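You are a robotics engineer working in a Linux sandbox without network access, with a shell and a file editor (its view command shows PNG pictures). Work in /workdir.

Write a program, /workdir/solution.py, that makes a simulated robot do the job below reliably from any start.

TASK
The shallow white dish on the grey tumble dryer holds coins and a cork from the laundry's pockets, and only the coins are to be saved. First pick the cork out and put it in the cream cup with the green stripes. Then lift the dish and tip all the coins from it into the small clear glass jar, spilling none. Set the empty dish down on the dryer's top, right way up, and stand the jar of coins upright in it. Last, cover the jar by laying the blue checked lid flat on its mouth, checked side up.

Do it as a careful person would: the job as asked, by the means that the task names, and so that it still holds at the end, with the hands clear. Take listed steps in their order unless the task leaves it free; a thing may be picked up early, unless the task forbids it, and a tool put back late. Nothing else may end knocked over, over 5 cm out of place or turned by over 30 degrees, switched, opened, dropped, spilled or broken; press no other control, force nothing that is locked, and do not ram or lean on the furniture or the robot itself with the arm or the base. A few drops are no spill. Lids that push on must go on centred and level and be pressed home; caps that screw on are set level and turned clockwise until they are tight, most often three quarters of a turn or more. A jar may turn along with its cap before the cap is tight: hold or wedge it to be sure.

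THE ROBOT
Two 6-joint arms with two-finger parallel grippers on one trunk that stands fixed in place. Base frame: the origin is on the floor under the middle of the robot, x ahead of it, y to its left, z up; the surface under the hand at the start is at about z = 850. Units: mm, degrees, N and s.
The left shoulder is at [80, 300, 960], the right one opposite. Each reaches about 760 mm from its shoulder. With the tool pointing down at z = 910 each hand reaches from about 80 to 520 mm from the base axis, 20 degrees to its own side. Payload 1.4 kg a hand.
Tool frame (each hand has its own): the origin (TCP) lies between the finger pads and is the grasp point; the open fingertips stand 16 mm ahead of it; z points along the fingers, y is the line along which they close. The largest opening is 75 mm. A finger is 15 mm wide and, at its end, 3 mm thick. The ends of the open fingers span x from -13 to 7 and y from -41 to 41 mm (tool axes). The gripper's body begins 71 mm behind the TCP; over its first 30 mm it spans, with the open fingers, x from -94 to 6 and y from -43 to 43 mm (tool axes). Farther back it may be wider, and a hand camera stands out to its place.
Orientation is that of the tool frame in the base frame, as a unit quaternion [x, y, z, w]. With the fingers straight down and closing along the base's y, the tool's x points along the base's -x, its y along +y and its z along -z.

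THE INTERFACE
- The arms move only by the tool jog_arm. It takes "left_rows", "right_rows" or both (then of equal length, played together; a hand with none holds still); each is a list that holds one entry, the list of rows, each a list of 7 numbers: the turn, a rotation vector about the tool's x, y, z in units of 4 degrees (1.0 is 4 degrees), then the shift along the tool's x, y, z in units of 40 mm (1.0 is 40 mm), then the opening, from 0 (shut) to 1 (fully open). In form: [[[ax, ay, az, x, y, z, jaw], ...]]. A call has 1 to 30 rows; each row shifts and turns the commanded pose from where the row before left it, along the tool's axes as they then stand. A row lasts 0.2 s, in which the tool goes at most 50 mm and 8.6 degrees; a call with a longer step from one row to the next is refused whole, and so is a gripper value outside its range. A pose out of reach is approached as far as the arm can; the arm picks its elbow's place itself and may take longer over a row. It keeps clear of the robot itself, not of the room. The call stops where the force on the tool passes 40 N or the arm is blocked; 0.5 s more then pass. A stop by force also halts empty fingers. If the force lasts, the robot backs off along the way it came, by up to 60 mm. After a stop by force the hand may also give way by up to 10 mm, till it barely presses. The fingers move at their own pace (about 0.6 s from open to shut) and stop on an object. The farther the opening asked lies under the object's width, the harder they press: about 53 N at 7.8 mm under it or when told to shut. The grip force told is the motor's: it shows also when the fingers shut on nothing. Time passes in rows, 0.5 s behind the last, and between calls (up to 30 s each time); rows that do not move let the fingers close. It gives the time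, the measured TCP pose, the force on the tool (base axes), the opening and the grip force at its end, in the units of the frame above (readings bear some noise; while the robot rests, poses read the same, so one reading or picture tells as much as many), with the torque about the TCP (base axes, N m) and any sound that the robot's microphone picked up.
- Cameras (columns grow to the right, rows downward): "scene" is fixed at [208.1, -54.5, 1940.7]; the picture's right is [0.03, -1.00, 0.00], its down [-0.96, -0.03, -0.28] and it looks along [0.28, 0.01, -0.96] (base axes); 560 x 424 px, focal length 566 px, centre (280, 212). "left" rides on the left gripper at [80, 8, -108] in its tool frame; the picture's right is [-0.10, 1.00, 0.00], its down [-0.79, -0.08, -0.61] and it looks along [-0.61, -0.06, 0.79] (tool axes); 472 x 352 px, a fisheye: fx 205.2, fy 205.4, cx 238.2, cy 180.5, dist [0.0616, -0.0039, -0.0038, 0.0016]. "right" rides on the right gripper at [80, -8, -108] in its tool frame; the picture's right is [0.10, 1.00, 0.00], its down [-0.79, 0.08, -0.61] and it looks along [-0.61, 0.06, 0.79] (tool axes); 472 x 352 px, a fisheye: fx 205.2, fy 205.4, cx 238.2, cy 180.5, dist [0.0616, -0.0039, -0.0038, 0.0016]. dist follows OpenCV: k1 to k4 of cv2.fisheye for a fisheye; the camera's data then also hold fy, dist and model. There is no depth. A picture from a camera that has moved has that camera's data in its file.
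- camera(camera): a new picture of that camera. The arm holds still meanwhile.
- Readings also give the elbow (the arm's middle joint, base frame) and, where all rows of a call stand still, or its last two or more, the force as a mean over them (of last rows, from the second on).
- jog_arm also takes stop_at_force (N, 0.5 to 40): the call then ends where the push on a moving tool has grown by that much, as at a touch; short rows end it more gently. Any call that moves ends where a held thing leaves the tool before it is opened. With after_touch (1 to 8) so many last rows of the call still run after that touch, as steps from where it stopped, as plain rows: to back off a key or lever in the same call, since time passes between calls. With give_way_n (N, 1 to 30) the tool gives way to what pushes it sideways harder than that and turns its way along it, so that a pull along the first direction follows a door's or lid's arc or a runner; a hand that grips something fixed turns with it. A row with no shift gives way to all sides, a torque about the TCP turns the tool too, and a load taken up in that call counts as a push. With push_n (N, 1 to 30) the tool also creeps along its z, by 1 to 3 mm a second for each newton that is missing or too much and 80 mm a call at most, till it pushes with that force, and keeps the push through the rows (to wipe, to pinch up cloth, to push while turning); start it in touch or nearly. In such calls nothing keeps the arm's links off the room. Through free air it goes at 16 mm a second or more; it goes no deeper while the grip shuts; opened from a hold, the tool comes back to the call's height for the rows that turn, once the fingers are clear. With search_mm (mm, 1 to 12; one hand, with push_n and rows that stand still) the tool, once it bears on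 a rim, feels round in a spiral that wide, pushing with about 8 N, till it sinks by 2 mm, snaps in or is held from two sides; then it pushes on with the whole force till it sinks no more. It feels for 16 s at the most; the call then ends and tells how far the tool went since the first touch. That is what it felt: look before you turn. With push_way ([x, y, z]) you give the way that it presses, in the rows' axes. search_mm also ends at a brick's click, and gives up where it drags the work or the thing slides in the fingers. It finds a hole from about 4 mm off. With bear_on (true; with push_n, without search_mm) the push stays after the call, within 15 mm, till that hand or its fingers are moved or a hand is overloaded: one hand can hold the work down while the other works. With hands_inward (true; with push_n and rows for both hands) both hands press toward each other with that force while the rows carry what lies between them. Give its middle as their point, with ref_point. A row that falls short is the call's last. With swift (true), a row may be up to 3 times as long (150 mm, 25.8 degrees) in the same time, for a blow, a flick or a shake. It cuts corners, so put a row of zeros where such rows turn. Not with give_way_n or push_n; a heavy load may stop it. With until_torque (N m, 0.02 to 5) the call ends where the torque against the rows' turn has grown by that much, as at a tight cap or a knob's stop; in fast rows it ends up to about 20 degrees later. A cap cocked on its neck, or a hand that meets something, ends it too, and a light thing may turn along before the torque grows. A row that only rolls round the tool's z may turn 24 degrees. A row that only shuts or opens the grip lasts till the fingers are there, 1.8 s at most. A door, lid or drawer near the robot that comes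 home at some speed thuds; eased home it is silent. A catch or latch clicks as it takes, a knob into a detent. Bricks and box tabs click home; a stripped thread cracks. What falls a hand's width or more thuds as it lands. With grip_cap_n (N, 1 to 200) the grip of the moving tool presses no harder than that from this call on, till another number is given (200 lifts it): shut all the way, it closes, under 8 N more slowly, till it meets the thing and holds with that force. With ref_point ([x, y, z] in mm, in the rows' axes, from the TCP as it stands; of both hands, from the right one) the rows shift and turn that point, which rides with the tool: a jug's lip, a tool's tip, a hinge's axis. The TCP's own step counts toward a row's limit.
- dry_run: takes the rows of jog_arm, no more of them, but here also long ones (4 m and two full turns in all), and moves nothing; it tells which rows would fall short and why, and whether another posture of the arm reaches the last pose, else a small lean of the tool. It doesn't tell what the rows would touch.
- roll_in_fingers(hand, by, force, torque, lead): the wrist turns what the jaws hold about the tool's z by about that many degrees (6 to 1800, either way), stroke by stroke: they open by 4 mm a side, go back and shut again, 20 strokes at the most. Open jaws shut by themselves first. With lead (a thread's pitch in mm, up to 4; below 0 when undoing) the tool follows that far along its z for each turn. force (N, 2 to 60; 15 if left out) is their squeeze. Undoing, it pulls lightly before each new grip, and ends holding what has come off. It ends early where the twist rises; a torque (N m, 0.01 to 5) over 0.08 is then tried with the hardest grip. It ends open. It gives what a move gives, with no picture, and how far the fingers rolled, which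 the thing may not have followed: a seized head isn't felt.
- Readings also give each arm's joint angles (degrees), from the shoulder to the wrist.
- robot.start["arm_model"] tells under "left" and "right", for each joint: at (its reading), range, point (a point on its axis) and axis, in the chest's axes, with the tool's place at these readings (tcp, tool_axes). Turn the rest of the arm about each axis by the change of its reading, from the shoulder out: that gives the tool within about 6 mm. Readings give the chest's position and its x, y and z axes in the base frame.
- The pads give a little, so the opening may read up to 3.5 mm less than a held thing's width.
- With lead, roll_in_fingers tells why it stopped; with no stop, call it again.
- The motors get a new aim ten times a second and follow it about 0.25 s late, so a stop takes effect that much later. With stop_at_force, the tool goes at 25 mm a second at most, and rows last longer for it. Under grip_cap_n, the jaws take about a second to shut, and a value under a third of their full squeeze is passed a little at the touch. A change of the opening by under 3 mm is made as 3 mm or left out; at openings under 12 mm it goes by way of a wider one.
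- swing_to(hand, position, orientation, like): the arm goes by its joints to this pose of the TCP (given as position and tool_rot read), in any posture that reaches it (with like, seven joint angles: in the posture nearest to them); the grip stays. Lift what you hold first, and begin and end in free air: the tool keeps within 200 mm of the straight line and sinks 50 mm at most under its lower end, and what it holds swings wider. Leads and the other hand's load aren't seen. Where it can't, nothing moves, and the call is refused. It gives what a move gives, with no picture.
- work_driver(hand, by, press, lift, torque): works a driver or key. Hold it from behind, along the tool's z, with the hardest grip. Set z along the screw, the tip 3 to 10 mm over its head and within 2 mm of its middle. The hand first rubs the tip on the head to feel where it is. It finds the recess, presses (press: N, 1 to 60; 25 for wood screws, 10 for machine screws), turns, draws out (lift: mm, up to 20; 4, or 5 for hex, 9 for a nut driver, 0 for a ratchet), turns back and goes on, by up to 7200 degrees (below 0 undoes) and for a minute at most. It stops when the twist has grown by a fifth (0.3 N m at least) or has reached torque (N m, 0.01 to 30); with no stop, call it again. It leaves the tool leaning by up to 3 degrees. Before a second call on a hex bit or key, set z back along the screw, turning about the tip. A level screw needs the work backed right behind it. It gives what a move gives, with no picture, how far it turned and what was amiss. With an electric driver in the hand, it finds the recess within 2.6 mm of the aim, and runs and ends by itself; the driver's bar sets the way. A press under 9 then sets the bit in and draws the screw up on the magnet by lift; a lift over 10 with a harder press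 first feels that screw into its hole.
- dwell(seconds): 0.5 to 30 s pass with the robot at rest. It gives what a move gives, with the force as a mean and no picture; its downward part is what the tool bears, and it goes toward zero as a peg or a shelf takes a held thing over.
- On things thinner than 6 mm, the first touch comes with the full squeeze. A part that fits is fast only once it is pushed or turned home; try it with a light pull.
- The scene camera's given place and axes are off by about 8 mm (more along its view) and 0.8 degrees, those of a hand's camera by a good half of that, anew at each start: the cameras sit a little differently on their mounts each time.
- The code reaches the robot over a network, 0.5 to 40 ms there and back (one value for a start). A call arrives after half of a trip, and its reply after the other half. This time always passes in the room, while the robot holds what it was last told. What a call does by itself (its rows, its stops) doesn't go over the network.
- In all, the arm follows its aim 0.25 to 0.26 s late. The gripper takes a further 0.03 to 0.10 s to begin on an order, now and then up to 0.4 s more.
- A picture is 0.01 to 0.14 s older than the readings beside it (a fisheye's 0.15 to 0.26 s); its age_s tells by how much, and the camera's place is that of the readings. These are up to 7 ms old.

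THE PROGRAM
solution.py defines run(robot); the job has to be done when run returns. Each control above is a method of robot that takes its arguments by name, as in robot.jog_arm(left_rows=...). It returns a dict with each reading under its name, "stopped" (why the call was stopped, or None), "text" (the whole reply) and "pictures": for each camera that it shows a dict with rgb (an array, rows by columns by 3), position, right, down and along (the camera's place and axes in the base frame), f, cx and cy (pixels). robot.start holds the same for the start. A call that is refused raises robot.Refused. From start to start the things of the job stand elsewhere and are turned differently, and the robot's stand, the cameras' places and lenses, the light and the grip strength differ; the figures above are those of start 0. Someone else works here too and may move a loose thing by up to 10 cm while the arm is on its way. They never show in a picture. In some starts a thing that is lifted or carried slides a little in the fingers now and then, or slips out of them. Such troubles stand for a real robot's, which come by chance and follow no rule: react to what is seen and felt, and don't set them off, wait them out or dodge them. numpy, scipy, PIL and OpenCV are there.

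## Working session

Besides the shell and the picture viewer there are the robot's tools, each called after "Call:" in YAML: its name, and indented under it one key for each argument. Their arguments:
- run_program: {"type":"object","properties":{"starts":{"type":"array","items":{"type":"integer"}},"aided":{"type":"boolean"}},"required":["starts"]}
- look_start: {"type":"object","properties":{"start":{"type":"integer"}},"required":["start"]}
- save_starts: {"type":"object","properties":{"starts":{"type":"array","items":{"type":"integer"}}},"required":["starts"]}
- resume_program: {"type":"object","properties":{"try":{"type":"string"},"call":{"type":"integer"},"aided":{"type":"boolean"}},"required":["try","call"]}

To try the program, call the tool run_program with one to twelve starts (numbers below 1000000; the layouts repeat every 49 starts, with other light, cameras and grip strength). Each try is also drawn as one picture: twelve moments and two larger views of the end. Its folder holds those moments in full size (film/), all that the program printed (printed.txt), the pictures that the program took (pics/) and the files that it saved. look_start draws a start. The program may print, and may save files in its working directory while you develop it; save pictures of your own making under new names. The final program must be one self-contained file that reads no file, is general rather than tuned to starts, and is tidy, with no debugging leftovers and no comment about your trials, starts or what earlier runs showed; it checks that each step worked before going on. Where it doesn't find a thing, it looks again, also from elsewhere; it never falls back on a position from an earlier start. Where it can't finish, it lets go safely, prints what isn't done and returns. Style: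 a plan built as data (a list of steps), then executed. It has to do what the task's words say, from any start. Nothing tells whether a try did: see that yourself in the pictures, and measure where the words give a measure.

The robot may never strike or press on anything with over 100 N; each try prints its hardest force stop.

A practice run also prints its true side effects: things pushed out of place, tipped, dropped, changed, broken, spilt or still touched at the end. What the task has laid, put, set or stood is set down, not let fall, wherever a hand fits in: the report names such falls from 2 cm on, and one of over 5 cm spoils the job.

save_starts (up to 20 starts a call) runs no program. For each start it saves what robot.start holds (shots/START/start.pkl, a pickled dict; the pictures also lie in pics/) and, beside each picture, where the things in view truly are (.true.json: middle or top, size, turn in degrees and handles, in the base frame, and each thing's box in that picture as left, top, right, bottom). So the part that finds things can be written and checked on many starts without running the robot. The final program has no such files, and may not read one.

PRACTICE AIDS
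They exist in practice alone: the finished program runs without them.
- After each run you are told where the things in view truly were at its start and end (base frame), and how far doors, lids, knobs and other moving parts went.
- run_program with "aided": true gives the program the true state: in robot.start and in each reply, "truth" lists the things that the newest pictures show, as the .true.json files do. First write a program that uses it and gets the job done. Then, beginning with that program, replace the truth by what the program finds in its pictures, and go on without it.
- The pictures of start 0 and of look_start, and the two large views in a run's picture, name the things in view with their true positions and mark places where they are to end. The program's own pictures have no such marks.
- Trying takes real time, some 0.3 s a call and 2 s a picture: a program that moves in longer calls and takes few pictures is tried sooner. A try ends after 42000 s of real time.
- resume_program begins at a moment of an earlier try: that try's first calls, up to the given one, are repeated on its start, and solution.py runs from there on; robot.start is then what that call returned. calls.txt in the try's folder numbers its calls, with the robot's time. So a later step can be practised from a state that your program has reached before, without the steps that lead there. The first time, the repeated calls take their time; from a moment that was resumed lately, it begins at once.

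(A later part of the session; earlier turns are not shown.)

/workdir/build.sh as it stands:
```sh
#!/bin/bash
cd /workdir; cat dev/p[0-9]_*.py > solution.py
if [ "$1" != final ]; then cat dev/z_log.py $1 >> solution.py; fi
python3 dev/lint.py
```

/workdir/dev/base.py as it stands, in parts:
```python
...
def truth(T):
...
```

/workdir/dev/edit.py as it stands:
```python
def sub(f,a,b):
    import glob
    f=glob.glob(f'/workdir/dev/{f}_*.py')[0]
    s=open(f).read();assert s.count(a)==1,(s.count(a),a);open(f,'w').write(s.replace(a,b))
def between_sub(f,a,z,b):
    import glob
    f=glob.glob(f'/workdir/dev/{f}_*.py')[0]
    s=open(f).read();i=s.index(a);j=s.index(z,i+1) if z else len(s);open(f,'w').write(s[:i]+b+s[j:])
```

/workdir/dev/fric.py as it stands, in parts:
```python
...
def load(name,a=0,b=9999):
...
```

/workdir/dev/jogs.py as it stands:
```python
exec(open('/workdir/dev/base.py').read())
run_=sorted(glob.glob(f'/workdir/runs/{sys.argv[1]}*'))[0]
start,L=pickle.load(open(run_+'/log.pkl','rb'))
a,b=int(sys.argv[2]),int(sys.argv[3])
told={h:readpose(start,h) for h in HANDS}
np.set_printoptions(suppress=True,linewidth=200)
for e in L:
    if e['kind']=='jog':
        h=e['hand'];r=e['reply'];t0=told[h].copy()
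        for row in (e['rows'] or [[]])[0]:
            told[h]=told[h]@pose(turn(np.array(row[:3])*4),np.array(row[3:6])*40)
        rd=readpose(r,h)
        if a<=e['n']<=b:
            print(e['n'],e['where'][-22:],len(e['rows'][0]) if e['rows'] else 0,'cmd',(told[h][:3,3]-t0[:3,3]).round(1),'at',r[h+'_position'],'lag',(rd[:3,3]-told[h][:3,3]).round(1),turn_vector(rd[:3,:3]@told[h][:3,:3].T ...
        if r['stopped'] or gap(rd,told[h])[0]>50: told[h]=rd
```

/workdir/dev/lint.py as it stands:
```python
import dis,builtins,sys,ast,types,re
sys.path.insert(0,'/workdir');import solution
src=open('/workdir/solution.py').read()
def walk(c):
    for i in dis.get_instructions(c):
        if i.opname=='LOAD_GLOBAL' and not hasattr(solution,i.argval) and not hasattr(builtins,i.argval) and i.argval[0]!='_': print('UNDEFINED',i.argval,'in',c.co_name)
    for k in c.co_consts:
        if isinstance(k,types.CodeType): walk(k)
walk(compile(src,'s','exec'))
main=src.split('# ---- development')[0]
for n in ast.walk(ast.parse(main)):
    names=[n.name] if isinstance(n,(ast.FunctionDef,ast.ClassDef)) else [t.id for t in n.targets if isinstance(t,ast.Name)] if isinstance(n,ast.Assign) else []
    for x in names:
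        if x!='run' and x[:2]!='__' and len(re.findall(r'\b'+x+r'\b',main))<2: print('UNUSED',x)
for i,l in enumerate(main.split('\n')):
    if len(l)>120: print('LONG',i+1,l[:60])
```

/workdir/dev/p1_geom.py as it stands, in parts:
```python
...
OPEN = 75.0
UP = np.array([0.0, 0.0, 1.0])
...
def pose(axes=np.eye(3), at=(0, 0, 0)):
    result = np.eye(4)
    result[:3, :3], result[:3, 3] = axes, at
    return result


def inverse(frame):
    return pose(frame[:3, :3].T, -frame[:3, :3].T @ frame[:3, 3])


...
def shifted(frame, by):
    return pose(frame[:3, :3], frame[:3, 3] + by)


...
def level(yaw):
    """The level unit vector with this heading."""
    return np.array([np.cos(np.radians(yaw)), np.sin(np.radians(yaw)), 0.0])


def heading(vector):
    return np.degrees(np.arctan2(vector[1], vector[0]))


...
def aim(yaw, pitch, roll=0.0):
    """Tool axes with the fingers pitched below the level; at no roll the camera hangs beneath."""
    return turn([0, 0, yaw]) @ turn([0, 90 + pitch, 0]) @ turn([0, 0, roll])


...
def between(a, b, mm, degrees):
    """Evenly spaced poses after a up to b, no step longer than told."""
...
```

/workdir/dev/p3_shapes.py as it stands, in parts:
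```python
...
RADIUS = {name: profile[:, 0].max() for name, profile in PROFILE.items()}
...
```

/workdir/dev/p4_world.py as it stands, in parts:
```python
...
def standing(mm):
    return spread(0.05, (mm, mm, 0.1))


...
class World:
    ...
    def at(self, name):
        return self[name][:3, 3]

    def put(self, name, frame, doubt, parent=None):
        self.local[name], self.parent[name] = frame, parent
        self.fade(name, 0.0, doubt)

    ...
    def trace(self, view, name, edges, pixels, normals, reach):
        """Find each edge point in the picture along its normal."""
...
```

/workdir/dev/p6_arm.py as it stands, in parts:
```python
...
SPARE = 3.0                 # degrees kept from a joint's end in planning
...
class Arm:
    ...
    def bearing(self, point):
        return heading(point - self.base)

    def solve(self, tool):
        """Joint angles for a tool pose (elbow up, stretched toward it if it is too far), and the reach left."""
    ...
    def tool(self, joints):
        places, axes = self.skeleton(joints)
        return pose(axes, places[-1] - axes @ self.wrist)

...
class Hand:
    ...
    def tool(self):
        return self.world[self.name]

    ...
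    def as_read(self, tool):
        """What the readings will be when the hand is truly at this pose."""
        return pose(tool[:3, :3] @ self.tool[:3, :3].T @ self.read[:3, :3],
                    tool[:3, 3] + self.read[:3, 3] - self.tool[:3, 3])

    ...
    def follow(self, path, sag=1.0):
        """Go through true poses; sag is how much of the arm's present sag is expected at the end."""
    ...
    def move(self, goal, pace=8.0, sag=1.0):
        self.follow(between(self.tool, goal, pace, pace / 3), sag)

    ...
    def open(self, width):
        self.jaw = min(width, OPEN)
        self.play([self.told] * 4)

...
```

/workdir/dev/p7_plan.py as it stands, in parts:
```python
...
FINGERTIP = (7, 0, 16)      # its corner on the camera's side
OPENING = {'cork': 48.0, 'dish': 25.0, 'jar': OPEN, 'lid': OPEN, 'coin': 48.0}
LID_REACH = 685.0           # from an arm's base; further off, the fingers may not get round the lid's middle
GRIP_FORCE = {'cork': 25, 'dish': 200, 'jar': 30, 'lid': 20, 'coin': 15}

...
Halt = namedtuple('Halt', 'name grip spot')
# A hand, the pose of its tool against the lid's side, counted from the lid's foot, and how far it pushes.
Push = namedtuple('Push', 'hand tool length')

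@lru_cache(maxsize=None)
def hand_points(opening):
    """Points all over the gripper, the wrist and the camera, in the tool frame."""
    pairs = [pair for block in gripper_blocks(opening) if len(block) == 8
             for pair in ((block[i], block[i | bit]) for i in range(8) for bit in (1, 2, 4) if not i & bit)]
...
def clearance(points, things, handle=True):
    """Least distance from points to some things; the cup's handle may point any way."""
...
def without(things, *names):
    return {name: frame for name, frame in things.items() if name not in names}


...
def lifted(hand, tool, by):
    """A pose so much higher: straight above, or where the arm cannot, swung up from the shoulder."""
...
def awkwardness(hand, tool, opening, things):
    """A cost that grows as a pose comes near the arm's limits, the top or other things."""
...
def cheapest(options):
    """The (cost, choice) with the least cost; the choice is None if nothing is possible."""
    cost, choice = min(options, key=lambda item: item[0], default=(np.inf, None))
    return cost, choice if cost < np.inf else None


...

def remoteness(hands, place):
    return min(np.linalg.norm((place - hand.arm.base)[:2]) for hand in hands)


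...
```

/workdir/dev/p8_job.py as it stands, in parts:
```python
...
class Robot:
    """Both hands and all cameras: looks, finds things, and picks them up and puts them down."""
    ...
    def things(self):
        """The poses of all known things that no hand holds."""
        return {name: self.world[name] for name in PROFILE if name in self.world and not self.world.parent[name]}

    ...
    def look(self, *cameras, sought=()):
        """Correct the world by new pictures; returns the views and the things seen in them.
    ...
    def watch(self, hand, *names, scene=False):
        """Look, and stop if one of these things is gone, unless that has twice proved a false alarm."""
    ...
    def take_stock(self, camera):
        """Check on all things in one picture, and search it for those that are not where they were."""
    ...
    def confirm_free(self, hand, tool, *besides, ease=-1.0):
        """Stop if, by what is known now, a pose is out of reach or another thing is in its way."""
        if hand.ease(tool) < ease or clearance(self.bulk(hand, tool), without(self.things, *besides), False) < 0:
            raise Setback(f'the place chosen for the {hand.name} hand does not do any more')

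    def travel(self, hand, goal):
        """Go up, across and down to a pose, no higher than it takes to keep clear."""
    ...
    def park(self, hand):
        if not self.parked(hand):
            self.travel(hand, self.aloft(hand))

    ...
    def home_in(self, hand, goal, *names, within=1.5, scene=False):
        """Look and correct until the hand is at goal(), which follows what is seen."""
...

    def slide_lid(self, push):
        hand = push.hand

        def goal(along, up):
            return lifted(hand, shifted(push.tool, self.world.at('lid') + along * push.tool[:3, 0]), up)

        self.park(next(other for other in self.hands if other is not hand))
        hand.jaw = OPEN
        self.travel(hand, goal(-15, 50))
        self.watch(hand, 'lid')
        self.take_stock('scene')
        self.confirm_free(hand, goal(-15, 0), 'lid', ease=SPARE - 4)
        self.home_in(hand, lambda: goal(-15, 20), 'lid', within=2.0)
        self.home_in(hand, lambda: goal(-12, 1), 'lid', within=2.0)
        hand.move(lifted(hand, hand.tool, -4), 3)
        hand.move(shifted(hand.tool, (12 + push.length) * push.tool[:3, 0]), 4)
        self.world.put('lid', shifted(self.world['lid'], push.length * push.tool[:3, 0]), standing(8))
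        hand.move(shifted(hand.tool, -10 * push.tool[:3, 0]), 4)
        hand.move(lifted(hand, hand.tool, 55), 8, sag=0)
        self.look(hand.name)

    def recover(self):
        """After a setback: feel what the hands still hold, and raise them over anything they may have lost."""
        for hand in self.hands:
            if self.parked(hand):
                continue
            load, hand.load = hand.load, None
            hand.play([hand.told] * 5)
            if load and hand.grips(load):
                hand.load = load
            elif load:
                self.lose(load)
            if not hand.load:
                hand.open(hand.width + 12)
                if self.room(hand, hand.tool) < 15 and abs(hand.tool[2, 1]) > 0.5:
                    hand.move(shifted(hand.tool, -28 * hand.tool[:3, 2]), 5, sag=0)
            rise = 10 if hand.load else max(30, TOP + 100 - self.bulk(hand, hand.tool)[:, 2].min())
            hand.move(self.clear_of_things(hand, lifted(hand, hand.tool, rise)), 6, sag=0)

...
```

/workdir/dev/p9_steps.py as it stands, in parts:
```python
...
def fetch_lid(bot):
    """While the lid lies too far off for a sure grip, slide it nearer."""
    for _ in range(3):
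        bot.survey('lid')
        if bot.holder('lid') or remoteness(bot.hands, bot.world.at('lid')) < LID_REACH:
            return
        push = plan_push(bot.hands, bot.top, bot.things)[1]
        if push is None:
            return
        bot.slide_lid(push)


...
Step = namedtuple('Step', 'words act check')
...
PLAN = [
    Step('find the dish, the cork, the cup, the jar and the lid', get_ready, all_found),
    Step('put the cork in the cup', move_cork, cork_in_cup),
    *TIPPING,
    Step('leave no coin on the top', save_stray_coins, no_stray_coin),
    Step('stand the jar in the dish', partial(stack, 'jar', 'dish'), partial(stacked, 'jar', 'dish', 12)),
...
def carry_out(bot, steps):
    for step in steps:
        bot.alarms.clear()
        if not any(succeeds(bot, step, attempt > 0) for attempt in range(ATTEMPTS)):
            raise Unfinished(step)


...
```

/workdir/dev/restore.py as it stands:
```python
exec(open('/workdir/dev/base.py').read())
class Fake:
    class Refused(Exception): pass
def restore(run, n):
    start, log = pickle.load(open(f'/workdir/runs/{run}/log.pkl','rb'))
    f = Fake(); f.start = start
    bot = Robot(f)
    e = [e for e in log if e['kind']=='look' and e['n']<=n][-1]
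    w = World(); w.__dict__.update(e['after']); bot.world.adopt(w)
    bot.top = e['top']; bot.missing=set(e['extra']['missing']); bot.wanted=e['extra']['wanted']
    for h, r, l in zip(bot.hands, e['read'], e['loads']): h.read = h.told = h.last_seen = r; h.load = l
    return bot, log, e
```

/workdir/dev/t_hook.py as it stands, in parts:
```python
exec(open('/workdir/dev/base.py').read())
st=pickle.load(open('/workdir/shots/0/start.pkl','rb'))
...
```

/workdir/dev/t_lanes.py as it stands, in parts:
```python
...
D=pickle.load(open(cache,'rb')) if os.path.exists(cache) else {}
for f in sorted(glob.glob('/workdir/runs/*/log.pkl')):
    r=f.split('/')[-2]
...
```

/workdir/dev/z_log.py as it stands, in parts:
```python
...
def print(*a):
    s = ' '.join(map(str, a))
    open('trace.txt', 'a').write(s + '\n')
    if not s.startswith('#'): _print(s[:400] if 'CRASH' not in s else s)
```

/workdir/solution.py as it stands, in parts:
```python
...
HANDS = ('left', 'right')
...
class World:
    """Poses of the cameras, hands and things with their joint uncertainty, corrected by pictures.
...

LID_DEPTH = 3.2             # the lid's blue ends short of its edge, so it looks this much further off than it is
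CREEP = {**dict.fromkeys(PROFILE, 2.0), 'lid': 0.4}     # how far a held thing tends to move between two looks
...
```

```bash
cd /workdir && python3 - <<'E'
exec(open('dev/edit.py').read())
between_sub('p7','# A hand, the pose of its tool against','\n\n\n@lru_cache','''# A hand, the poses of its tool as it pushes the lid and where the lid ends, all counted from the lid's foot.
Push = namedtuple('Push', 'hand path end')''')
sub('p7','''LID_REACH = 685.0           # from an arm's base; further off, the fingers may not get round the lid's middle
''','')
between_sub('p7','def remoteness',None,'''def lid_leeway(hands, foot):
    """By how much a lid could lie further off and still be gripped across its middle."""
    tools = [pose(aim(hand.arm.bearing(foot), 38), foot) @ inverse(pose(at=FINGERTIP)) for hand in hands]
    return max(hand.arm.solve(hand.as_read(tool))[1] for hand, tool in zip(hands, tools))


def pushing(yaw, side, past, foot):
    """An open hand on its side, its lower finger's straight edge against a lid and so far past the middle."""
    axes = aim(yaw, 20, 90 * side)
    tip = np.subtract(FINGERTIP, (0, side * (OPEN / 2 + 2.5), 0))
    return pose(axes, foot + past * level(yaw) - RADIUS['lid'] * axes[:, 0] - axes @ tip)


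def plan_push(hands, top, things):
    """The cost and choice of the best way to slide the lid nearer, curving in as sharply as the reach allows."""
    start, others, options = things['lid'][:3, 3], without(things, 'lid'), []
    for hand, side, past in itertools.product(hands, (1, -1), (20, 12)):
        foot, path, swerves = start, [], range(40, -12, -2)
        while len(path) < 14:
            tools = {swerve: pushing(hand.arm.bearing(foot) + side * swerve, side, past, foot) for swerve in swerves}
            swerve = next((swerve for swerve, tool in tools.items()
                           if awkwardness(hand, shifted(tool, -12 * tool[:3, 0]), OPEN, others) < 30), None)
            if swerve is None:
                break
            path, swerves = [*path, shifted(tools[swerve], -start)], range(min(40, swerve + 4), swerve - 6, -2)
            foot = foot + 10 * path[-1][:3, 0]
            if (np.any((foot[:2] < top[0] + 50) | (foot[:2] > top[1] - 50))
                    or clearance(foot[None] + 9 * UP, others) < RADIUS['lid'] + 20):
                break
            leeway = lid_leeway(hands, foot)
            if leeway > lid_leeway(hands, start) + 6:
                push = Push(hand, [*path, shifted(path[-1], 10 * path[-1][:3, 0])], foot - start)
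                options.append((max(0, 30 - leeway) + len(path) - past, push))
    return cheapest(options)
''')
between_sub('p8','    def slide_lid','    def recover','''    def slide_lid(self, push):
        hand, first = push.hand, push.path[0]

        def goal(up):
            return lifted(hand, shifted(first, self.world.at('lid') - 12 * first[:3, 0]), up)

        self.park(next(other for other in self.hands if other is not hand))
        hand.jaw = OPEN
        self.travel(hand, goal(50))
        self.watch(hand, 'lid')
        self.take_stock('scene')
        self.confirm_free(hand, goal(0), 'lid', ease=SPARE - 2)
        for up in (20, 1):
            self.home_in(hand, partial(goal, up), 'lid', within=2.0)
        hand.move(goal(-3), 3)
        foot = self.world.at('lid')
        self.world.put('lid', pose(at=foot + push.end), standing(8))
        path = [hand.tool, *(shifted(tool, foot + (hand.tool - goal(0))[2, 3] * UP) for tool in push.path)]
        hand.follow([tool for ends in zip(path, path[1:]) for tool in between(*ends, 5, 2)])
        hand.move(shifted(hand.tool, -8 * hand.tool[:3, 0]), 4)
        hand.move(lifted(hand, hand.tool, 55), 8, sag=0)
        self.look(hand.name)

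''')
sub('p9',"remoteness(bot.hands, bot.world.at('lid')) < LID_REACH","lid_leeway(bot.hands, bot.world.at('lid')) > 8")
E
cat > dev/z_push.py <<'E'


_pp = plan_push
def plan_push(hands, top, things):
    c, p = _pp(hands, top, things); f = things['lid'][:3, 3]
    print('push', round(c) if p else c, f.round(), 'leeway', round(lid_leeway(hands, f)), p and (p.hand.name, [round(heading(t[:3, 0])) for t in p.path], p.end.round(), round(lid_leeway(hands, f + p.end)))); return c, p
def _pushing(robot):
    bot = Robot(robot)
    carry_out(bot, PLAN[:1])
    carry_out(bot, [Step('fetch', fetch_lid, lambda bot: True)])
    print('lid now', bot.world.at('lid').round(), lid_leeway(bot.hands, bot.world.at('lid')))
_run = _pushing
E
./build.sh dev/z_push.py; cat > /tmp/t.py <<'E'
exec(open('/workdir/dev/restore.py').read())
for r in ('048_start16','048_start37','048_start86'):
    bot,log,e=restore(r,16); t=time.time()
    c,p=plan_push(bot.hands,bot.top,bot.things); f=bot.world.at('lid')
    print(c, f.round(), 'leeway', round(lid_leeway(bot.hands, f)), p and (p.hand.name, [round(heading(t[:3, 0])) for t in p.path], p.end.round(), round(lid_leeway(bot.hands, f + p.end))),time.time()-t)
E
python3 /tmp/t.py
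```

```text
13.980824295774482 [742. 127. 850.] leeway -7 ('left', [-112, -115, -116, -117, -119, -119], array([-22., -45.,   0.]), 1) 0.046398162841796875
-1 [736.  23. 850.] leeway -33 ('left', [-114, -115, -116, -117, -117, -118, -119, -120, -121, -121, -122, -122], array([-52., -97.,   0.]), 32) 0.07703065872192383
inf [709.  23. 850.] leeway -9 None 0.016204118728637695
```

```bash
cd /workdir && cat > /tmp/t.py <<'E'
exec(open('/workdir/dev/restore.py').read())
for r in ('048_start16','048_start86'):
    bot,log,e=restore(r,16)
    print(bot.top,{n:f[:3,3].round() for n,f in bot.things.items()})
    print([x['n'] for x in log if x['kind']=='look'])
E
python3 /tmp/t.py; O=1 python3 dev/pics.py 048_start86 scene 1.5 2 - 15 16 17
```

```text
[[ 304. -312.]
 [ 854.  268.]] {'dish': array([ 641., -190.,  850.]), 'cup': array([711., -34., 850.]), 'lid': array([742., 127., 850.]), 'cork': array([ 654., -172.,  858.]), 'jar': array([579.,  -7., 850.])}
[15, 16]
[[ 288. -404.]
 [ 740.  176.]] {'dish': array([ 629., -279.,  850.]), 'lid': array([709.,  23., 850.]), 'cork': array([ 641., -261.,  858.]), 'jar': array([ 564., -103.,  850.])}
[15, 16, 19, 20, 25, 26, 29, 35, 42, 53, 54]
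```

```bash
cd /workdir && python3 - <<'E'
exec(open('dev/edit.py').read())
sub('p7','''            if (np.any((foot[:2] < top[0] + 50) | (foot[:2] > top[1] - 50))
                    or clearance(foot[None] + 9 * UP, others) < RADIUS['lid'] + 20):
''','''            if min(*np.abs(top[:, 1] - foot[1]), clearance(foot[None] + 9 * UP, others)) < RADIUS['lid'] + 20:
''')
sub('p7',"max(0, 30 - leeway) + len(path) - past","np.interp(leeway, (-90, 10, 30), (220, 20, 0)) + len(path) - past")
E
./build.sh
```

```text
(no output)
```

Call:
run_program:
  starts: [37,135,16,65]
  aided: true

```text
start 37: the program ran to its end; ended at 418 s after 342 calls; force stops 0; side effects: none; picture: runs/049_start37/film.png
truly, at the start (base frame, mm): cork middle [658.0, -252.0, 878.0], turned -90.0 degrees; rinsed cider cup middle [813.0, -176.0, 879.0], turned 91.0 degrees; trinket dish middle [646.0, -270.0, 862.0], turned -90.0 degrees; yoghurt jar middle [582.0, -94.0, 884.0], turned 159.0 degrees; coin middle [640.0, -284.0, 863.0], turned -170.0 degrees; coin middle [662.0, -286.0, 861.0], turned -51.0 degrees; tumble dryer top top [585.0, -100.0, 850.0], turned -90.0 degrees; spare jam lid middle [728.0, 31.0, 855.0], turned -62.0 degrees; tumble dryer water tank middle [368.0, 88.0, 768.0], slid to 0.0 (shut 0.0, open 200.0); tumble dryer program dial middle [286.0, -95.0, 776.0], turned to 0.0 degrees (shut 0.0, open 315.0); washing machine program dial middle [296.0, 555.0, 776.0], turned to 0.0 degrees (shut 0.0, open 315.0); guest towel middle [570.0, 550.0, 861.0], its own corners [[354.0, 676.0, 853.0], [355.0, 668.0, 859.0], [352.0, 663.0, 864.0], [370.0, 670.0, 870.0]], 26% lying open; washing machine soap drawer middle [387.0, 736.0, 770.0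], slid to 0.0 (shut 0.0, open 200.0)
truly, at the end (base frame, mm): cork middle [813.0, -189.0, 865.0], turned -68.0 degrees; rinsed cider cup middle [813.0, -176.0, 879.0], turned 91.0 degrees; trinket dish middle [442.0, -31.0, 862.0], turned -59.0 degrees; tumble dryer top top [585.0, -100.0, 850.0], turned -90.0 degrees; spare jam lid middle [443.0, -32.0, 931.0], turned -61.0 degrees; washing machine program dial middle [296.0, 555.0, 776.0], turned to 0.0 degrees (shut 0.0, open 315.0); guest towel middle [570.0, 550.0, 861.0], its own corners [[354.0, 676.0, 853.0], [355.0, 668.0, 859.0], [352.0, 663.0, 864.0], [370.0, 670.0, 870.0]], 26% lying open; tumble dryer start button middle [294.0, -355.0, 760.0], slid to -0.0 (shut 0.0, open 2.0)
truly, parts that move: tumble dryer water tank slides from 0 (shut) to 200 (open) mm: 0 at the start, 0 to 0 on the way, 0 at the end; tumble dryer program dial turns from 0 (shut) to 315 (open) degrees: 0 at the start, 0 to 0 on the way, 0 at the end; washing machine program dial turns from 0 (shut) to 315 (open) degrees: 0 at the start, 0 to 0 on the way, 0 at the end; washing machine soap drawer slides from 0 (shut) to 200 (open) mm: 0 at the start, 0 to 0 on the way, 0 at the end; washing machine start button slides from 0 (shut) to 2 (open) mm: -0 at the start, -0 to -0 on the way, -0 at the end; washing machine power button slides from 0 (shut) to 2 (open) mm: -0 at the start, -0 to -0 on the way, -0 at the end; tumble dryer power button slides from 0 (shut) to 2 (open) mm: -0 at the start, -0 to -0 on the way, -0 at the end; tumble dryer start button slides from 0 (shut) to 2 (open) mm: -0 at the start, -0 to -0 on the way, -0 at the end
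  !! setback #255 succeeds>cover_jar>fetch_lid>slide_lid>home_in>settle>move: ('the left arm fell short',)
Setback: the left arm fell short.
All steps are done.

start 135: the program ran to its end; ended at 453 s after 379 calls; force stops 0; side effects: none; picture: runs/049_start135/film.png
truly, at the start (base frame, mm): cork middle [658.0, -252.0, 878.0], turned -90.0 degrees; rinsed cider cup middle [813.0, -176.0, 879.0], turned 91.0 degrees; trinket dish middle [646.0, -270.0, 862.0], turned -90.0 degrees; yoghurt jar middle [582.0, -94.0, 884.0], turned 159.0 degrees; coin middle [640.0, -284.0, 863.0], turned -170.0 degrees; coin middle [662.0, -286.0, 861.0], turned -51.0 degrees; tumble dryer top top [585.0, -100.0, 850.0], turned -90.0 degrees; spare jam lid middle [728.0, 31.0, 855.0], turned -62.0 degrees; tumble dryer water tank middle [368.0, 88.0, 768.0], slid to 0.0 (shut 0.0, open 200.0); tumble dryer program dial middle [286.0, -95.0, 776.0], turned to 0.0 degrees (shut 0.0, open 315.0); washing machine program dial middle [296.0, 555.0, 776.0], turned to 0.0 degrees (shut 0.0, open 315.0); guest towel middle [570.0, 550.0, 861.0], its own corners [[354.0, 676.0, 853.0], [355.0, 668.0, 859.0], [352.0, 663.0, 864.0], [370.0, 670.0, 870.0]], 26% lying open; washing machine soap drawer middle [387.0, 736.0, 770.0], slid to 0.0 (shut 0.0, open 200.0)
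truly, at the end (base frame, mm): cork middle [825.0, -195.0, 875.0], turned -110.0 degrees; rinsed cider cup middle [813.0, -176.0, 879.0], turned 91.0 degrees; trinket dish middle [502.0, 50.0, 862.0], turned -53.0 degrees; yoghurt jar middle [503.0, 50.0, 892.0], turned 179.0 degrees; tumble dryer top top [585.0, -100.0, 850.0], turned -90.0 degrees; spare jam lid middle [503.0, 49.0, 931.0], turned -69.0 degrees; washing machine program dial middle [296.0, 555.0, 776.0], turned to 0.0 degrees (shut 0.0, open 315.0); guest towel middle [570.0, 550.0, 861.0], its own corners [[354.0, 676.0, 853.0], [355.0, 668.0, 859.0], [352.0, 663.0, 864.0], [370.0, 670.0, 870.0]], 26% lying open
truly, parts that move: tumble dryer water tank slides from 0 (shut) to 200 (open) mm: 0 at the start, 0 to 0 on the way, 0 at the end; tumble dryer program dial turns from 0 (shut) to 315 (open) degrees: 0 at the start, 0 to 0 on the way, 0 at the end; washing machine program dial turns from 0 (shut) to 315 (open) degrees: 0 at the start, 0 to 0 on the way, 0 at the end; washing machine soap drawer slides from 0 (shut) to 200 (open) mm: 0 at the start, 0 to 0 on the way, 0 at the end; washing machine start button slides from 0 (shut) to 2 (open) mm: -0 at the start, -0 to -0 on the way, -0 at the end; washing machine power button slides from 0 (shut) to 2 (open) mm: -0 at the start, -0 to -0 on the way, -0 at the end; tumble dryer power button slides from 0 (shut) to 2 (open) mm: -0 at the start, -0 to -0 on the way, -0 at the end; tumble dryer start button slides from 0 (shut) to 2 (open) mm: -0 at the start, -0 to -0 on the way, -0 at the end
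  !! setback #20 succeeds>move_cork>take>pick_up>confirm_free: ('the place chosen for the right hand does not do any more',)
Setback: the place chosen for the right hand does not do any more.
The check failed: lay the lid on the jar.
All steps are done.

start 16: the program ran to its end; ended at 331 s after 291 calls; force stops 0; side effects: none; picture: runs/049_start16/film.png
truly, at the start (base frame, mm): cork middle [662.0, -152.0, 878.0], turned -90.0 degrees; rinsed cider cup middle [731.0, -14.0, 879.0], turned -3.0 degrees; trinket dish middle [650.0, -170.0, 862.0], turned -90.0 degrees; yoghurt jar middle [585.0, 12.0, 884.0], turned 73.0 degrees; coin middle [644.0, -184.0, 863.0], turned -170.0 degrees; coin middle [666.0, -186.0, 861.0], turned -51.0 degrees; tumble dryer top top [585.0, 0.0, 850.0], turned -90.0 degrees; spare jam lid middle [747.0, 149.0, 855.0], turned 81.0 degrees; tumble dryer water tank middle [368.0, 188.0, 768.0], slid to 0.0 (shut 0.0, open 200.0); tumble dryer program dial middle [286.0, 5.0, 776.0], turned to 0.0 degrees (shut 0.0, open 315.0); washing machine program dial middle [296.0, 655.0, 776.0], turned to 0.0 degrees (shut 0.0, open 315.0); guest towel middle [570.0, 650.0, 861.0], its own corners [[354.0, 776.0, 853.0], [355.0, 768.0, 859.0], [352.0, 763.0, 864.0], [370.0, 770.0, 870.0]], 26% lying open
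truly, at the end (base frame, mm): cork middle [726.0, -8.0, 874.0], turned -123.0 degrees; rinsed cider cup middle [731.0, -14.0, 879.0], turned -2.0 degrees; trinket dish middle [469.0, 114.0, 862.0], turned -59.0 degrees; yoghurt jar middle [468.0, 115.0, 892.0], turned 77.0 degrees; coin middle [460.0, 112.0, 863.0], turned 19.0 degrees; coin middle [460.0, 112.0, 867.0], turned -87.0 degrees; coin middle [460.0, 116.0, 865.0], turned -118.0 degrees; tumble dryer top top [585.0, 0.0, 850.0], turned -90.0 degrees; spare jam lid middle [473.0, 110.0, 931.0], turned 80.0 degrees; guest towel middle [570.0, 650.0, 861.0], its own corners [[354.0, 776.0, 853.0], [355.0, 768.0, 859.0], [352.0, 763.0, 864.0], [370.0, 770.0, 870.0]], 26% lying open; tumble dryer water tank middle [368.0, 188.0, 768.0], slid to 0.0 (shut 0.0, open 200.0)
truly, parts that move: tumble dryer water tank slides from 0 (shut) to 200 (open) mm: 0 at the start, 0 to 0 on the way, 0 at the end; tumble dryer program dial turns from 0 (shut) to 315 (open) degrees: 0 at the start, 0 to 0 on the way, 0 at the end; washing machine program dial turns from 0 (shut) to 315 (open) degrees: 0 at the start, 0 to 0 on the way, 0 at the end; washing machine start button slides from 0 (shut) to 2 (open) mm: -0 at the start, -0 to -0 on the way, -0 at the end; washing machine power button slides from 0 (shut) to 2 (open) mm: -0 at the start, -0 to -0 on the way, -0 at the end; tumble dryer start button slides from 0 (shut) to 2 (open) mm: -0 at the start, -0 to -0 on the way, -0 at the end; tumble dryer power button slides from 0 (shut) to 2 (open) mm: -0 at the start, -0 to -0 on the way, -0 at the end
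All steps are done.

start 65: the program ran to its end; ended at 340 s after 302 calls; force stops 0; side effects: none; picture: runs/049_start65/film.png
truly, at the start (base frame, mm): cork middle [662.0, -152.0, 878.0], turned -90.0 degrees; rinsed cider cup middle [731.0, -14.0, 879.0], turned -3.0 degrees; trinket dish middle [650.0, -170.0, 862.0], turned -90.0 degrees; yoghurt jar middle [585.0, 12.0, 884.0], turned 73.0 degrees; coin middle [644.0, -184.0, 863.0], turned -170.0 degrees; coin middle [666.0, -186.0, 861.0], turned -51.0 degrees; tumble dryer top top [585.0, 0.0, 850.0], turned -90.0 degrees; spare jam lid middle [747.0, 149.0, 855.0], turned 81.0 degrees; tumble dryer water tank middle [368.0, 188.0, 768.0], slid to 0.0 (shut 0.0, open 200.0); tumble dryer program dial middle [286.0, 5.0, 776.0], turned to 0.0 degrees (shut 0.0, open 315.0); washing machine program dial middle [296.0, 655.0, 776.0], turned to 0.0 degrees (shut 0.0, open 315.0); guest towel middle [570.0, 650.0, 861.0], its own corners [[354.0, 776.0, 853.0], [355.0, 768.0, 859.0], [352.0, 763.0, 864.0], [370.0, 770.0, 870.0]], 26% lying open
truly, at the end (base frame, mm): cork middle [724.0, -11.0, 874.0], turned -124.0 degrees; rinsed cider cup middle [731.0, -14.0, 879.0], turned -2.0 degrees; trinket dish middle [469.0, 120.0, 862.0], turned -58.0 degrees; yoghurt jar middle [468.0, 122.0, 892.0], turned 78.0 degrees; coin middle [473.0, 123.0, 863.0], turned -177.0 degrees; coin middle [481.0, 113.0, 878.0], turned 29.0 degrees; coin middle [467.0, 113.0, 865.0], turned 104.0 degrees; tumble dryer top top [585.0, 0.0, 850.0], turned -90.0 degrees; spare jam lid middle [469.0, 119.0, 931.0], turned 75.0 degrees; guest towel middle [570.0, 650.0, 861.0], its own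 corners [[354.0, 776.0, 853.0], [355.0, 768.0, 859.0], [352.0, 763.0, 864.0], [370.0, 770.0, 870.0]], 26% lying open; tumble dryer water tank middle [368.0, 188.0, 768.0], slid to 0.0 (shut 0.0, open 200.0)
truly, parts that move: tumble dryer water tank slides from 0 (shut) to 200 (open) mm: 0 at the start, 0 to 0 on the way, 0 at the end; tumble dryer program dial turns from 0 (shut) to 315 (open) degrees: 0 at the start, 0 to 0 on the way, 0 at the end; washing machine program dial turns from 0 (shut) to 315 (open) degrees: 0 at the start, 0 to 0 on the way, 0 at the end; washing machine start button slides from 0 (shut) to 2 (open) mm: -0 at the start, -0 to -0 on the way, -0 at the end; washing machine power button slides from 0 (shut) to 2 (open) mm: -0 at the start, -0 to -0 on the way, -0 at the end; tumble dryer start button slides from 0 (shut) to 2 (open) mm: -0 at the start, -0 to -0 on the way, -0 at the end; tumble dryer power button slides from 0 (shut) to 2 (open) mm: -0 at the start, -0 to -0 on the way, -0 at the end
All steps are done.
```

```bash
cd /workdir && cat > dev/tl.sh <<'E'
#!/bin/bash
# tl.sh RUN pattern : compact trace
grep -E "$2" /workdir/runs/$1/trace.txt | sed -E 's/succeeds>//g; s/ [0-9.]+s / /; s/ [slr]:cup[0-9.]+//g; s/ +/ /g; s/cover_jar>//; s/stack>//; s/take>//; s/stand>//' | cut -c1-${3:-210}
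E
chmod +x dev/tl.sh; dev/tl.sh 049_start37 "fetch_lid"; python3 dev/jogs.py 049_start37 236 262 | cut -c1-170; echo; dev/tl.sh 049_start135 "cover_jar>stack|stacked|check" | tail -32; echo; dev/tl.sh 049_start16 "cover_jar>stack|stacked" | tail -12
```

```text
#231 fetch_lid>survey>take_stock s:dish1.00 s:lid1.00 s:jar1.00 dish[ 7 -10 0] jar[ 7 -9 0] lid[ 5 -7 -1]
#234 fetch_lid>slide_lid l:lid0.62 | dp [ 6.4 -10.7 -11.4] dr [-2. -1.7 1. ] w 75.1 dish[ 7 -10 0] jar[ 7 -9 0] lid[ 5 -7 -1]
#235 fetch_lid>slide_lid>take_stock s:dish1.00 s:lid1.00 s:jar1.00 dish[ 7 -10 0] jar[ 7 -8 0] lid[ 5 -7 -1]
#238 fetch_lid>slide_lid>home_in l:lid0.66 | dp [ 8. -11.6 -12.5] dr [-2.6 -1.5 0.7] w 75.1 dish[ 7 -10 0] jar[ 7 -8 0] lid[ 5 -6 -1]
#247 fetch_lid>slide_lid>home_in l:lid0.71 | dp [ 9.3 -11.5 -10.9] dr [-2.8 -1.6 -0.1] w 74.9 dish[ 7 -10 0] jar[ 7 -8 0] lid[ 5 -6 -1]
#254 fetch_lid>slide_lid>home_in l:lid0.71 | dp [ 9.2 -10.8 -10.5] dr [-2.8 -1.4 -0.4] w 74.7 dish[ 7 -10 0] jar[ 7 -8 0] lid[ 5 -7 -1]
 !! setback #255 fetch_lid>slide_lid>home_in>settle>move: ('the left arm fell short',)
#262 fetch_lid>survey>take_stock s:dish1.00 s:lid1.00 s:jar1.00 dish[ 7 -10 0] jar[ 7 -8 0] lid[ 5 -7 -1]
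#266 fetch_lid>slide_lid l:lid0.82 | dp [ 9. -10.4 -16.8] dr [-3.6 -1.8 -3. ] w 75.1 dish[ 7 -10 0] jar[ 7 -8 0] lid[ 5 -7 -1]
#267 fetch_lid>slide_lid>take_stock s:dish1.00 s:lid1.00 s:jar1.00 dish[ 7 -10 0] jar[ 7 -8 0] lid[ 5 -7 -1]
#272 fetch_lid>slide_lid>home_in l:lid0.89 | dp [ 8.7 -8.5 -17.4] dr [-3.8 -0.4 -4.2] w 75.1 dish[ 7 -10 0] jar[ 7 -8 0] lid[ 5 -7 -1]
#275 fetch_lid>slide_lid>home_in l:lid0.95 | dp [ 10.7 -5.3 -18.2] dr [-3.9 0.2 -4.9] w 74.9 dish[ 7 -10 0] jar[ 7 -8 0] lid[ 5 -7 -1]
#282 fetch_lid>slide_lid>home_in l:lid0.94 | dp [ 11.2 -4.8 -19.7] dr [-4. 0.3 -5. ] w 75.1 dish[ 7 -10 0] jar[ 7 -8 0] lid[ 5 -7 -1]
#292 fetch_lid>slide_lid l:lid0.98 | dp [ 10.8 -4.8 -19.2] dr [-4.5 -0.7 -5.7] w 75.1 dish[ 7 -10 0] jar[ 7 -8 0] lid[ 4 -6 -1]
#293 fetch_lid>survey>take_stock s:dish1.00 s:lid1.00 s:jar1.00 dish[ 7 -10 0] jar[ 7 -8 0] lid[ 7 -7 -1]
236 id>home_in>settle>move 4 cmd [-8.5 15.6 -3.5] at [762.4, 77.4, 921.8] lag [ -0.5  -1.4 -12.2] [0.7 0.7 0.3] F [13. -3. -2.] w 75.1
237 me_in>settle>move>rest 1 cmd [0. 0. 0.] at [762.4, 77.4, 921.5] lag [ -0.5  -1.4 -12.5] [0.7 0.7 0.3] F [10. -3. -1.] w 75.1
239 id>home_in>settle>move 1 cmd [-1.7  1.4  3.6] at [761.0, 78.2, 924.4] lag [ -0.2  -2.  -13.2] [0.4 1.6 0.3] F [17. -4. -2.] w 75.1
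240 me_in>settle>move>rest 1 cmd [0. 0. 0.] at [760.6, 78.3, 924.3] lag [ -0.6  -1.9 -13.3] [0.4 1.7 0.2] F [ 9. -1. -2.] w 75.1
241 id>home_in>settle>move 3 cmd [ -0.5   1.2 -36. ] at [760.7, 78.5, 915.5] lag [-0.  -2.9 13.9] [-0.4 -0.7 -0.3] F [ 1. -1.  2.] w 75.1
242 me_in>settle>move>rest 1 cmd [0. 0. 0.] at [760.7, 78.5, 915.5] lag [-0.  -2.9 13.9] [-0.4 -0.7 -0.3] F [ 2. -0.  1.] w 75.1
243 id>home_in>settle>move 2 cmd [ 1.6  0.2 -3.1] at [761.5, 79.1, 914.4] lag [-0.8 -2.5 15.9] [-0.7 -1.3 -0.2] F [-12.   2.   4.] w 74.9
244 me_in>settle>move>rest 1 cmd [0. 0. 0.] at [761.5, 79.0, 914.6] lag [-0.8 -2.6 16.1] [-0.7 -1.4 -0.3] F [-10.   2.   3.] w 74.9
245 id>home_in>settle>move 1 cmd [-0.5 -0.3 -4.9] at [762.4, 79.2, 914.7] lag [ 0.7 -2.1 21.2] [-0.8 -2.2 -0.2] F [-10.   1.   3.] w 74.9
246 me_in>settle>move>rest 1 cmd [0. 0. 0.] at [762.5, 79.1, 914.7] lag [ 0.8 -2.2 21.2] [-0.8 -2.2 -0.2] F [-8.  1.  4.] w 74.9
248 id>home_in>settle>move 2 cmd [ -5.5  -1.1 -15.6] at [762.0, 78.0, 913.3] lag [ 5.7 -2.2 35.3] [-1.2 -4.2  0.2] F [-1.  1.  4.] w 74.9
249 me_in>settle>move>rest 1 cmd [0. 0. 0.] at [762.0, 78.0, 913.3] lag [ 5.7 -2.2 35.3] [-1.2 -4.2  0.2] F [-1. -0.  4.] w 74.9
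250 id>home_in>settle>move 2 cmd [-2.2  0.4 -6.7] at [761.7, 77.7, 912.1] lag [ 7.6 -2.8 40.9] [-1.1 -5.4  0.1] F [-4. -1.  5.] w 74.7
251 me_in>settle>move>rest 1 cmd [0. 0. 0.] at [761.7, 77.7, 912.2] lag [ 7.6 -2.8 41. ] [-1.1 -5.4  0.1] F [-3.  1.  5.] w 74.7
252 id>home_in>settle>move 1 cmd [-1.3  0.6 -3.9] at [761.8, 77.6, 912.2] lag [ 9.  -3.5 44.8] [-0.9 -6.3 -0. ] F [ 4. -1.  6.] w 74.7
253 me_in>settle>move>rest 1 cmd [0. 0. 0.] at [761.8, 77.6, 912.1] lag [ 9.  -3.5 44.7] [-0.9 -6.2  0.1] F [ 3. -1.  5.] w 74.7
255 id>home_in>settle>move 2 cmd [-2.3  0.1 -8.1] at [761.4, 77.2, 910.9] lag [10.9 -4.  51.6] [-1.  -7.3 -0.2] F [-11.   3.   5.] w 74.7
256 succeeds>recover 5 cmd [0. 0. 0.] at [761.4, 77.4, 911.2] lag [0.  0.2 0.3] [0. 0. 0.] F [-7.  1.  5.] w 74.7
257 succeeds>recover>open 4 cmd [0. 0. 0.] at [761.4, 77.4, 911.2] lag [0.  0.2 0.3] [0. 0. 0.] F [-6.  0.  5.] w 74.7
258 succeeds>recover>move 7 cmd [-22.5   8.   65.1] at [735.9, 85.3, 915.9] lag [ -3.    0.1 -60.1] [ 1.4  8.2 -0.1] F [ 6. -2. -3.] w 75.1
259 eeds>recover>move>rest 1 cmd [0. 0. 0.] at [735.9, 85.2, 915.7] lag [ 0.  -0.1 -0.2] [0. 0. 0.] F [ 7. -2. -1.] w 75.1
260 succeeds>recover>move 16 cmd [ 0.9 -1.9 90.3] at [735.7, 84.7, 1002.8] lag [-1.1  1.3 -3.4] [-0.1  0.2  0.4] F [ 2. -1. -2.] w 75.1
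261 eeds>recover>move>rest 1 cmd [0. 0. 0.] at [735.7, 84.7, 1002.8] lag [-1.1  1.3 -3.4] [-0.1  0.2  0.4] F [-0. -1. -2.] w 75.1

#241 stacked>survey>take_stock s:dish1.00 s:lid0.95 s:jar1.00 dish[-25 -12 -1] jar[-26 -12 0] lid[-27 -10 -1]
#292 survey>take_stock s:dish1.00 s:lid0.88 s:jar1.00 dish[-24 -12 -1] jar[-24 -11 0] lid[-25 -9 -1]
#297 pick_up r:lid0.88 | dp [-36.6 -5.4 12.6] dr [ 1.5 -3.3 1.3] w 74.9 dish[-24 -12 -1] jar[-24 -11 0] lid[-25 -9 -1]
#298 pick_up>take_stock s:dish1.00 s:jar1.00 dish[-24 -12 -1] jar[-24 -11 0] lid[-25 -9 -1]
#303 pick_up>home_in r:lid0.95 | dp [-37.2 -7.3 11.7] dr [ 1.1 -4. 1.1] w 74.9 dish[-24 -12 -1] jar[-24 -11 0] lid[-25 -9 -1]
#308 pick_up>home_in r:lid0.98 | dp [-37.4 -6.8 11.5] dr [ 1. -3.9 0.9] w 74.9 dish[-24 -12 -1] jar[-24 -11 0] lid[-25 -8 -1]
#313 pick_up r:lid1.00 | dp [-37.6 -6.4 10.1] dr [ 0.9 -4.3 0.9] w 61.9 dish[-24 -12 -1] jar[-24 -11 0] lid[-31 -11 0]t1/1
#317 put_down r:dish0.98 r:lid1.00 r:jar0.65 | dp [-32. -3.1 10.6] dr [ 1.4 -3.5 1.2] w 61.9 dish[-24 -12 -1] jar[-24 -11 0] lid[-26 -12 -1]t4/3
#318 put_down>take_stock dish[-24 -12 -1] jar[-24 -11 0] lid[-26 -12 -1]t4/3
#323 put_down>home_in r:dish1.00 r:lid1.00 r:jar0.59 | dp [-33.2 -2.7 11.7] dr [ 1.5 -3.4 1.2] w 61.9 dish[-24 -12 -1] jar[-24 -12 0] lid[-26 -13 -1]t0/1
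#328 put_down r:dish1.00 r:lid1.00 r:jar0.73 | dp [-34.2 -1.9 12.1] dr [ 1.5 -3.6 1.1] w 61.9 dish[-23 -12 -1] jar[-24 -12 0] lid[-26 -13 -1]t0/1
#334 put_down r:dish0.97 r:lid0.91 r:jar0.81 | dp [-35.8 -4. 13. ] dr [ 0.7 -3.9 1.1] w 74.9 dish[-24 -12 0] jar[-26 -13 0] lid[-23 -11 0]
#337 stacked>survey>take_stock s:lid0.87 s:jar1.00 s:dish1.00 dish[-24 -12 0] jar[-25 -12 0] lid[-23 -10 0]
The check failed: lay the lid on the jar.
#339 survey>take_stock s:dish1.00 s:lid0.89 dish[-24 -12 0] jar[-25 -12 0] lid[-22 -10 0]
#342 pick_up r:dish0.96 r:lid0.98 r:jar0.57 | dp [-32.6 -3.5 10. ] dr [ 1.1 -3.9 1.3] w 74.9 dish[-24 -12 0] jar[-25 -13 0] lid[-22 -10 0]
#343 pick_up>take_stock dish[-24 -12 0] jar[-25 -13 0] lid[-22 -10 0]
#348 pick_up>home_in r:dish0.97 r:lid0.93 r:jar0.73 | dp [-32. -4. 8.7] dr [ 1.2 -4.1 1.3] w 74.9 dish[-25 -12 0] jar[-25 -12 1] lid[-22 -10 -1]
#353 pick_up>home_in r:dish1.00 r:lid0.98 r:jar0.80 | dp [-31.9 -3.5 8.1] dr [ 1.4 -4.1 1.2] w 74.9 dish[-24 -12 0] jar[-25 -12 1] lid[-22 -9 -1]
#357 pick_up r:dish1.00 r:lid1.00 r:jar0.81 | dp [-32.1 -3.1 8.4] dr [ 1.3 -4. 1.3] w 61.9 dish[-24 -12 0] jar[-25 -12 1] lid[-22 -10 0]t1/0
#361 put_down r:dish1.00 r:lid0.98 r:jar0.72 | dp [-33.3 -1.4 8.1] dr [ 1.2 -3.9 1.1] w 61.9 dish[-24 -12 0] jar[-25 -12 1] lid[-22 -10 0]t1/0
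#362 put_down>take_stock dish[-24 -12 0] jar[-25 -12 1] lid[-22 -10 0]t1/0
#367 put_down>home_in r:dish1.00 r:lid0.98 r:jar0.77 | dp [-33.3 -1. 8.6] dr [ 1.1 -3.8 1.1] w 61.9 dish[-24 -12 0] jar[-25 -12 0] lid[-21 -9 0]t0/1
#370 put_down r:dish0.98 r:lid1.00 r:jar0.84 | dp [-32.9 -1.4 8.4] dr [ 1.2 -3.8 1.1] w 61.9 dish[-24 -12 0] jar[-25 -12 1] lid[-22 -10 -1]t0/1
#376 put_down r:dish1.00 r:lid0.94 r:jar0.82 | dp [-33.1 -1.8 9. ] dr [ 1. -3.9 1.2] w 74.9 dish[-24 -12 1] jar[-25 -12 1] lid[-22 -10 0]
#379 stacked>survey>take_stock s:dish1.00 s:lid0.86 dish[-24 -12 1] jar[-25 -12 1] lid[-23 -10 0]

#249 survey>take_stock s:dish1.00 s:lid1.00 s:jar1.00 dish[ -6 -17 -1] jar[ -4 -17 0] lid[ -8 -18 0]
#252 pick_up l:lid1.00 | dp [ -9.7 -17.4 -5.3] dr [-1.5 1.6 -2. ] w 74.9 dish[ -6 -17 -1] jar[ -5 -17 0] lid[ -8 -19 0]
#253 pick_up>take_stock s:dish1.00 s:jar0.99 dish[ -6 -17 -1] jar[ -5 -17 0] lid[ -8 -19 0]
#260 pick_up>home_in l:lid0.95 | dp [-10.8 -17.9 -6.5] dr [-1.5 1.7 -2. ] w 74.9 dish[ -6 -17 -1] jar[ -5 -17 0] lid[ -8 -19 0]
#267 pick_up>home_in l:lid0.94 | dp [-11.6 -18.4 -5.5] dr [-1.4 2. -1.9] w 74.9 dish[ -6 -17 -1] jar[ -5 -17 0] lid[ -8 -19 0]
#271 pick_up l:lid1.00 | dp [-11.5 -18.7 -5.7] dr [-1.7 2.3 -1.4] w 62.0 dish[ -6 -17 -1] jar[ -5 -17 0] lid[-14 -17 1]t0/1
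#275 put_down l:dish1.00 s:dish0.55 l:lid0.98 s:lid0.63 l:jar0.75 | dp [ -4.6 -15.1 -5.8] dr [-1.2 1.6 -1.9] w 62.0 dish[ -5 -17 0] jar[ -5 -17 -1] lid[ -6 -16 -1]t4/4
#276 put_down>take_stock s:dish0.71 s:lid1.00 dish[ -5 -17 0] jar[ -5 -17 -1] lid[ -5 -16 -1]t4/4
#279 put_down>home_in l:dish1.00 l:lid1.00 l:jar0.67 | dp [ -4.9 -15. -6. ] dr [-1. 1.3 -1.8] w 62.0 dish[ -5 -17 0] jar[ -5 -17 -1] lid[ -6 -16 -1]t0/1
#282 put_down l:dish1.00 l:lid1.00 l:jar0.63 | dp [ -4.9 -15.5 -5.5] dr [-1. 1.4 -1.9] w 62.0 dish[ -5 -17 0] jar[ -5 -17 -1] lid[ -6 -16 -1]t1/0
#288 put_down l:dish1.00 l:lid0.98 l:jar0.97 | dp [ -6.2 -15.7 -5.7] dr [-0.7 1.4 -1.7] w 74.9 dish[ -5 -16 0] jar[ -6 -16 -1] lid[ -4 -17 -1]
#291 stacked>survey>take_stock s:dish1.00 s:lid1.00 s:jar1.00 dish[ -6 -17 0] jar[ -5 -17 -1] lid[ -6 -16 -1]
```

```bash
cd /workdir && cat > dev/t_lidoff.py <<'E'
exec(open('/workdir/dev/base.py').read())
import os
cache='/tmp/lidoff.pkl'
D=pickle.load(open(cache,'rb')) if os.path.exists(cache) else {}
for f in sorted(glob.glob('/workdir/runs/*/log.pkl')):
    r=f.split('/')[-2]
    if r in D or 'LID_DEPTH' not in open(f.replace('log.pkl','solution.py')).read(): continue
    start,L=pickle.load(open(f,'rb')); K=[e for e in L if e['kind']=='look' and e.get('truth')]; D[r]=[]
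    last={}
    for a,b in zip(K,K[1:]):
        last.update(truth(a['truth']))
        if 'lid' in a['loads'] and 'lid' not in b['loads'] and 'put_down' in b['where']:
            W=World();W.__dict__.update(a['after']); tb={**last,**truth(b['truth'])}
            if tb['lid'][2]<900: continue
            h=HANDS[a['loads'].index('lid')]; y=heading(W[h][:3,2]); M=np.array([level(y),level(y+90)])
            pitch=np.degrees(np.arcsin(-W[h][2,2]))
            D[r].append((h,round(pitch),M@((W.at('lid')-last['lid'])-(W.at('jar')-last['jar'])),M@(W.at('lid')-W.at('jar')),M@(tb['lid']-last['lid']),M@(tb['lid']-tb['jar']),M@((W.at('lid')-last['lid'])-(W.at('dish')-last['dish'])), W.opening[h]))
pickle.dump(D,open(cache,'wb'))
R=[(r,*x) for r,v in D.items() for x in v]
for x in sorted(R,key=lambda x:-np.linalg.norm(x[6]))[:14]: print(x[0],x[1],x[2],'esterr',x[3].round(1),'aim',x[4].round(1),'drift',x[5].round(1),'final',x[6].round(1),x[8])
for k,n in ((3,'esterr'),(4,'aim'),(5,'drift'),(6,'final'),(7,'vs dish')):
    A=np.array([x[k] for x in R]); print(n,len(A),A.mean(0).round(1),A.std(0).round(1))
print(np.corrcoef([[x[3][0] for x in R],[x[2] for x in R],[x[8] for x in R]]).round(2))
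E
python3 dev/t_lidoff.py
```

```text
037_start99 left 40 esterr [7.  0.1] aim [ 0.9 -4. ] drift [0. 0.] final [-6.  -4.1] 64.8
049_start16 left 33 esterr [-1.5  0.6] aim [ 3.9 -1.2] drift [ 1.3 -0.5] final [ 6.7 -2.3] 62.0
049_start135 right 34 esterr [-2.2  0.2] aim [3.4 0.8] drift [ 0.8 -0.6] final [ 6.4 -0. ] 61.9
038_start115 right 43 esterr [ 0.5 -0. ] aim [3.6 0.1] drift [ 1.9 -0.6] final [ 5.1 -0.5] 61.9
028_start66 right 46 esterr [5.5 0.7] aim [ 4.7 -2.2] drift [-2.6  1.8] final [-3.4 -1.1] 64.0
026_start53 right 51 esterr [ 5.1 -0.2] aim [ 2.9 -0.6] drift [-1.   0.3] final [-3.2 -0.1] 63.5
042_start126 left 42 esterr [ 3.  -0.7] aim [ 2.2 -1.3] drift [2.6 3.2] final [1.8 2.6] 61.8
049_start65 left 36 esterr [1.8 0.1] aim [ 2.2 -0.8] drift [ 1.7 -1.4] final [ 2.1 -2.4] 64.3
034_start112 right 39 esterr [ 4.6 -0.1] aim [ 2.4 -0.6] drift [ 1.5 -2.4] final [-0.7 -2.9] 64.8
041_start114 left 36 esterr [2.4 0.6] aim [ 2.8 -0.3] drift [ 0.8 -1.8] final [ 1.3 -2.7] 64.5
038_start117 left 54 esterr [ 4.3 -0.9] aim [ 3.1 -0.3] drift [-1.3  0.6] final [-2.5  1.2] 63.3
038_start148 left 41 esterr [ 1.7 -1.3] aim [ 3.9 -1.6] drift [ 0.3 -1. ] final [ 2.5 -1.3] 64.9
042_start212 left 36 esterr [1.3 0.5] aim [3.6 0.4] drift [ 0.4 -0.9] final [ 2.6 -1. ] 64.9
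026_start63 left 60 esterr [4.2 0.1] aim [ 2.  -2.2] drift [0.9 0.5] final [-1.3 -1.8] 64.6
esterr 59 [ 3.4 -0. ] [1.6 0.6]
aim 59 [ 2.9 -0.6] [0.9 1. ]
drift 59 [0.6 0.1] [1.3 1.1]
final 59 [ 0.1 -0.4] [2.  1.2]
vs dish 59 [2.5 0.3] [1.5 0.7]
[[ 1.    0.05  0.39]
 [ 0.05  1.   -0.03]
 [ 0.39 -0.03  1.  ]]
```

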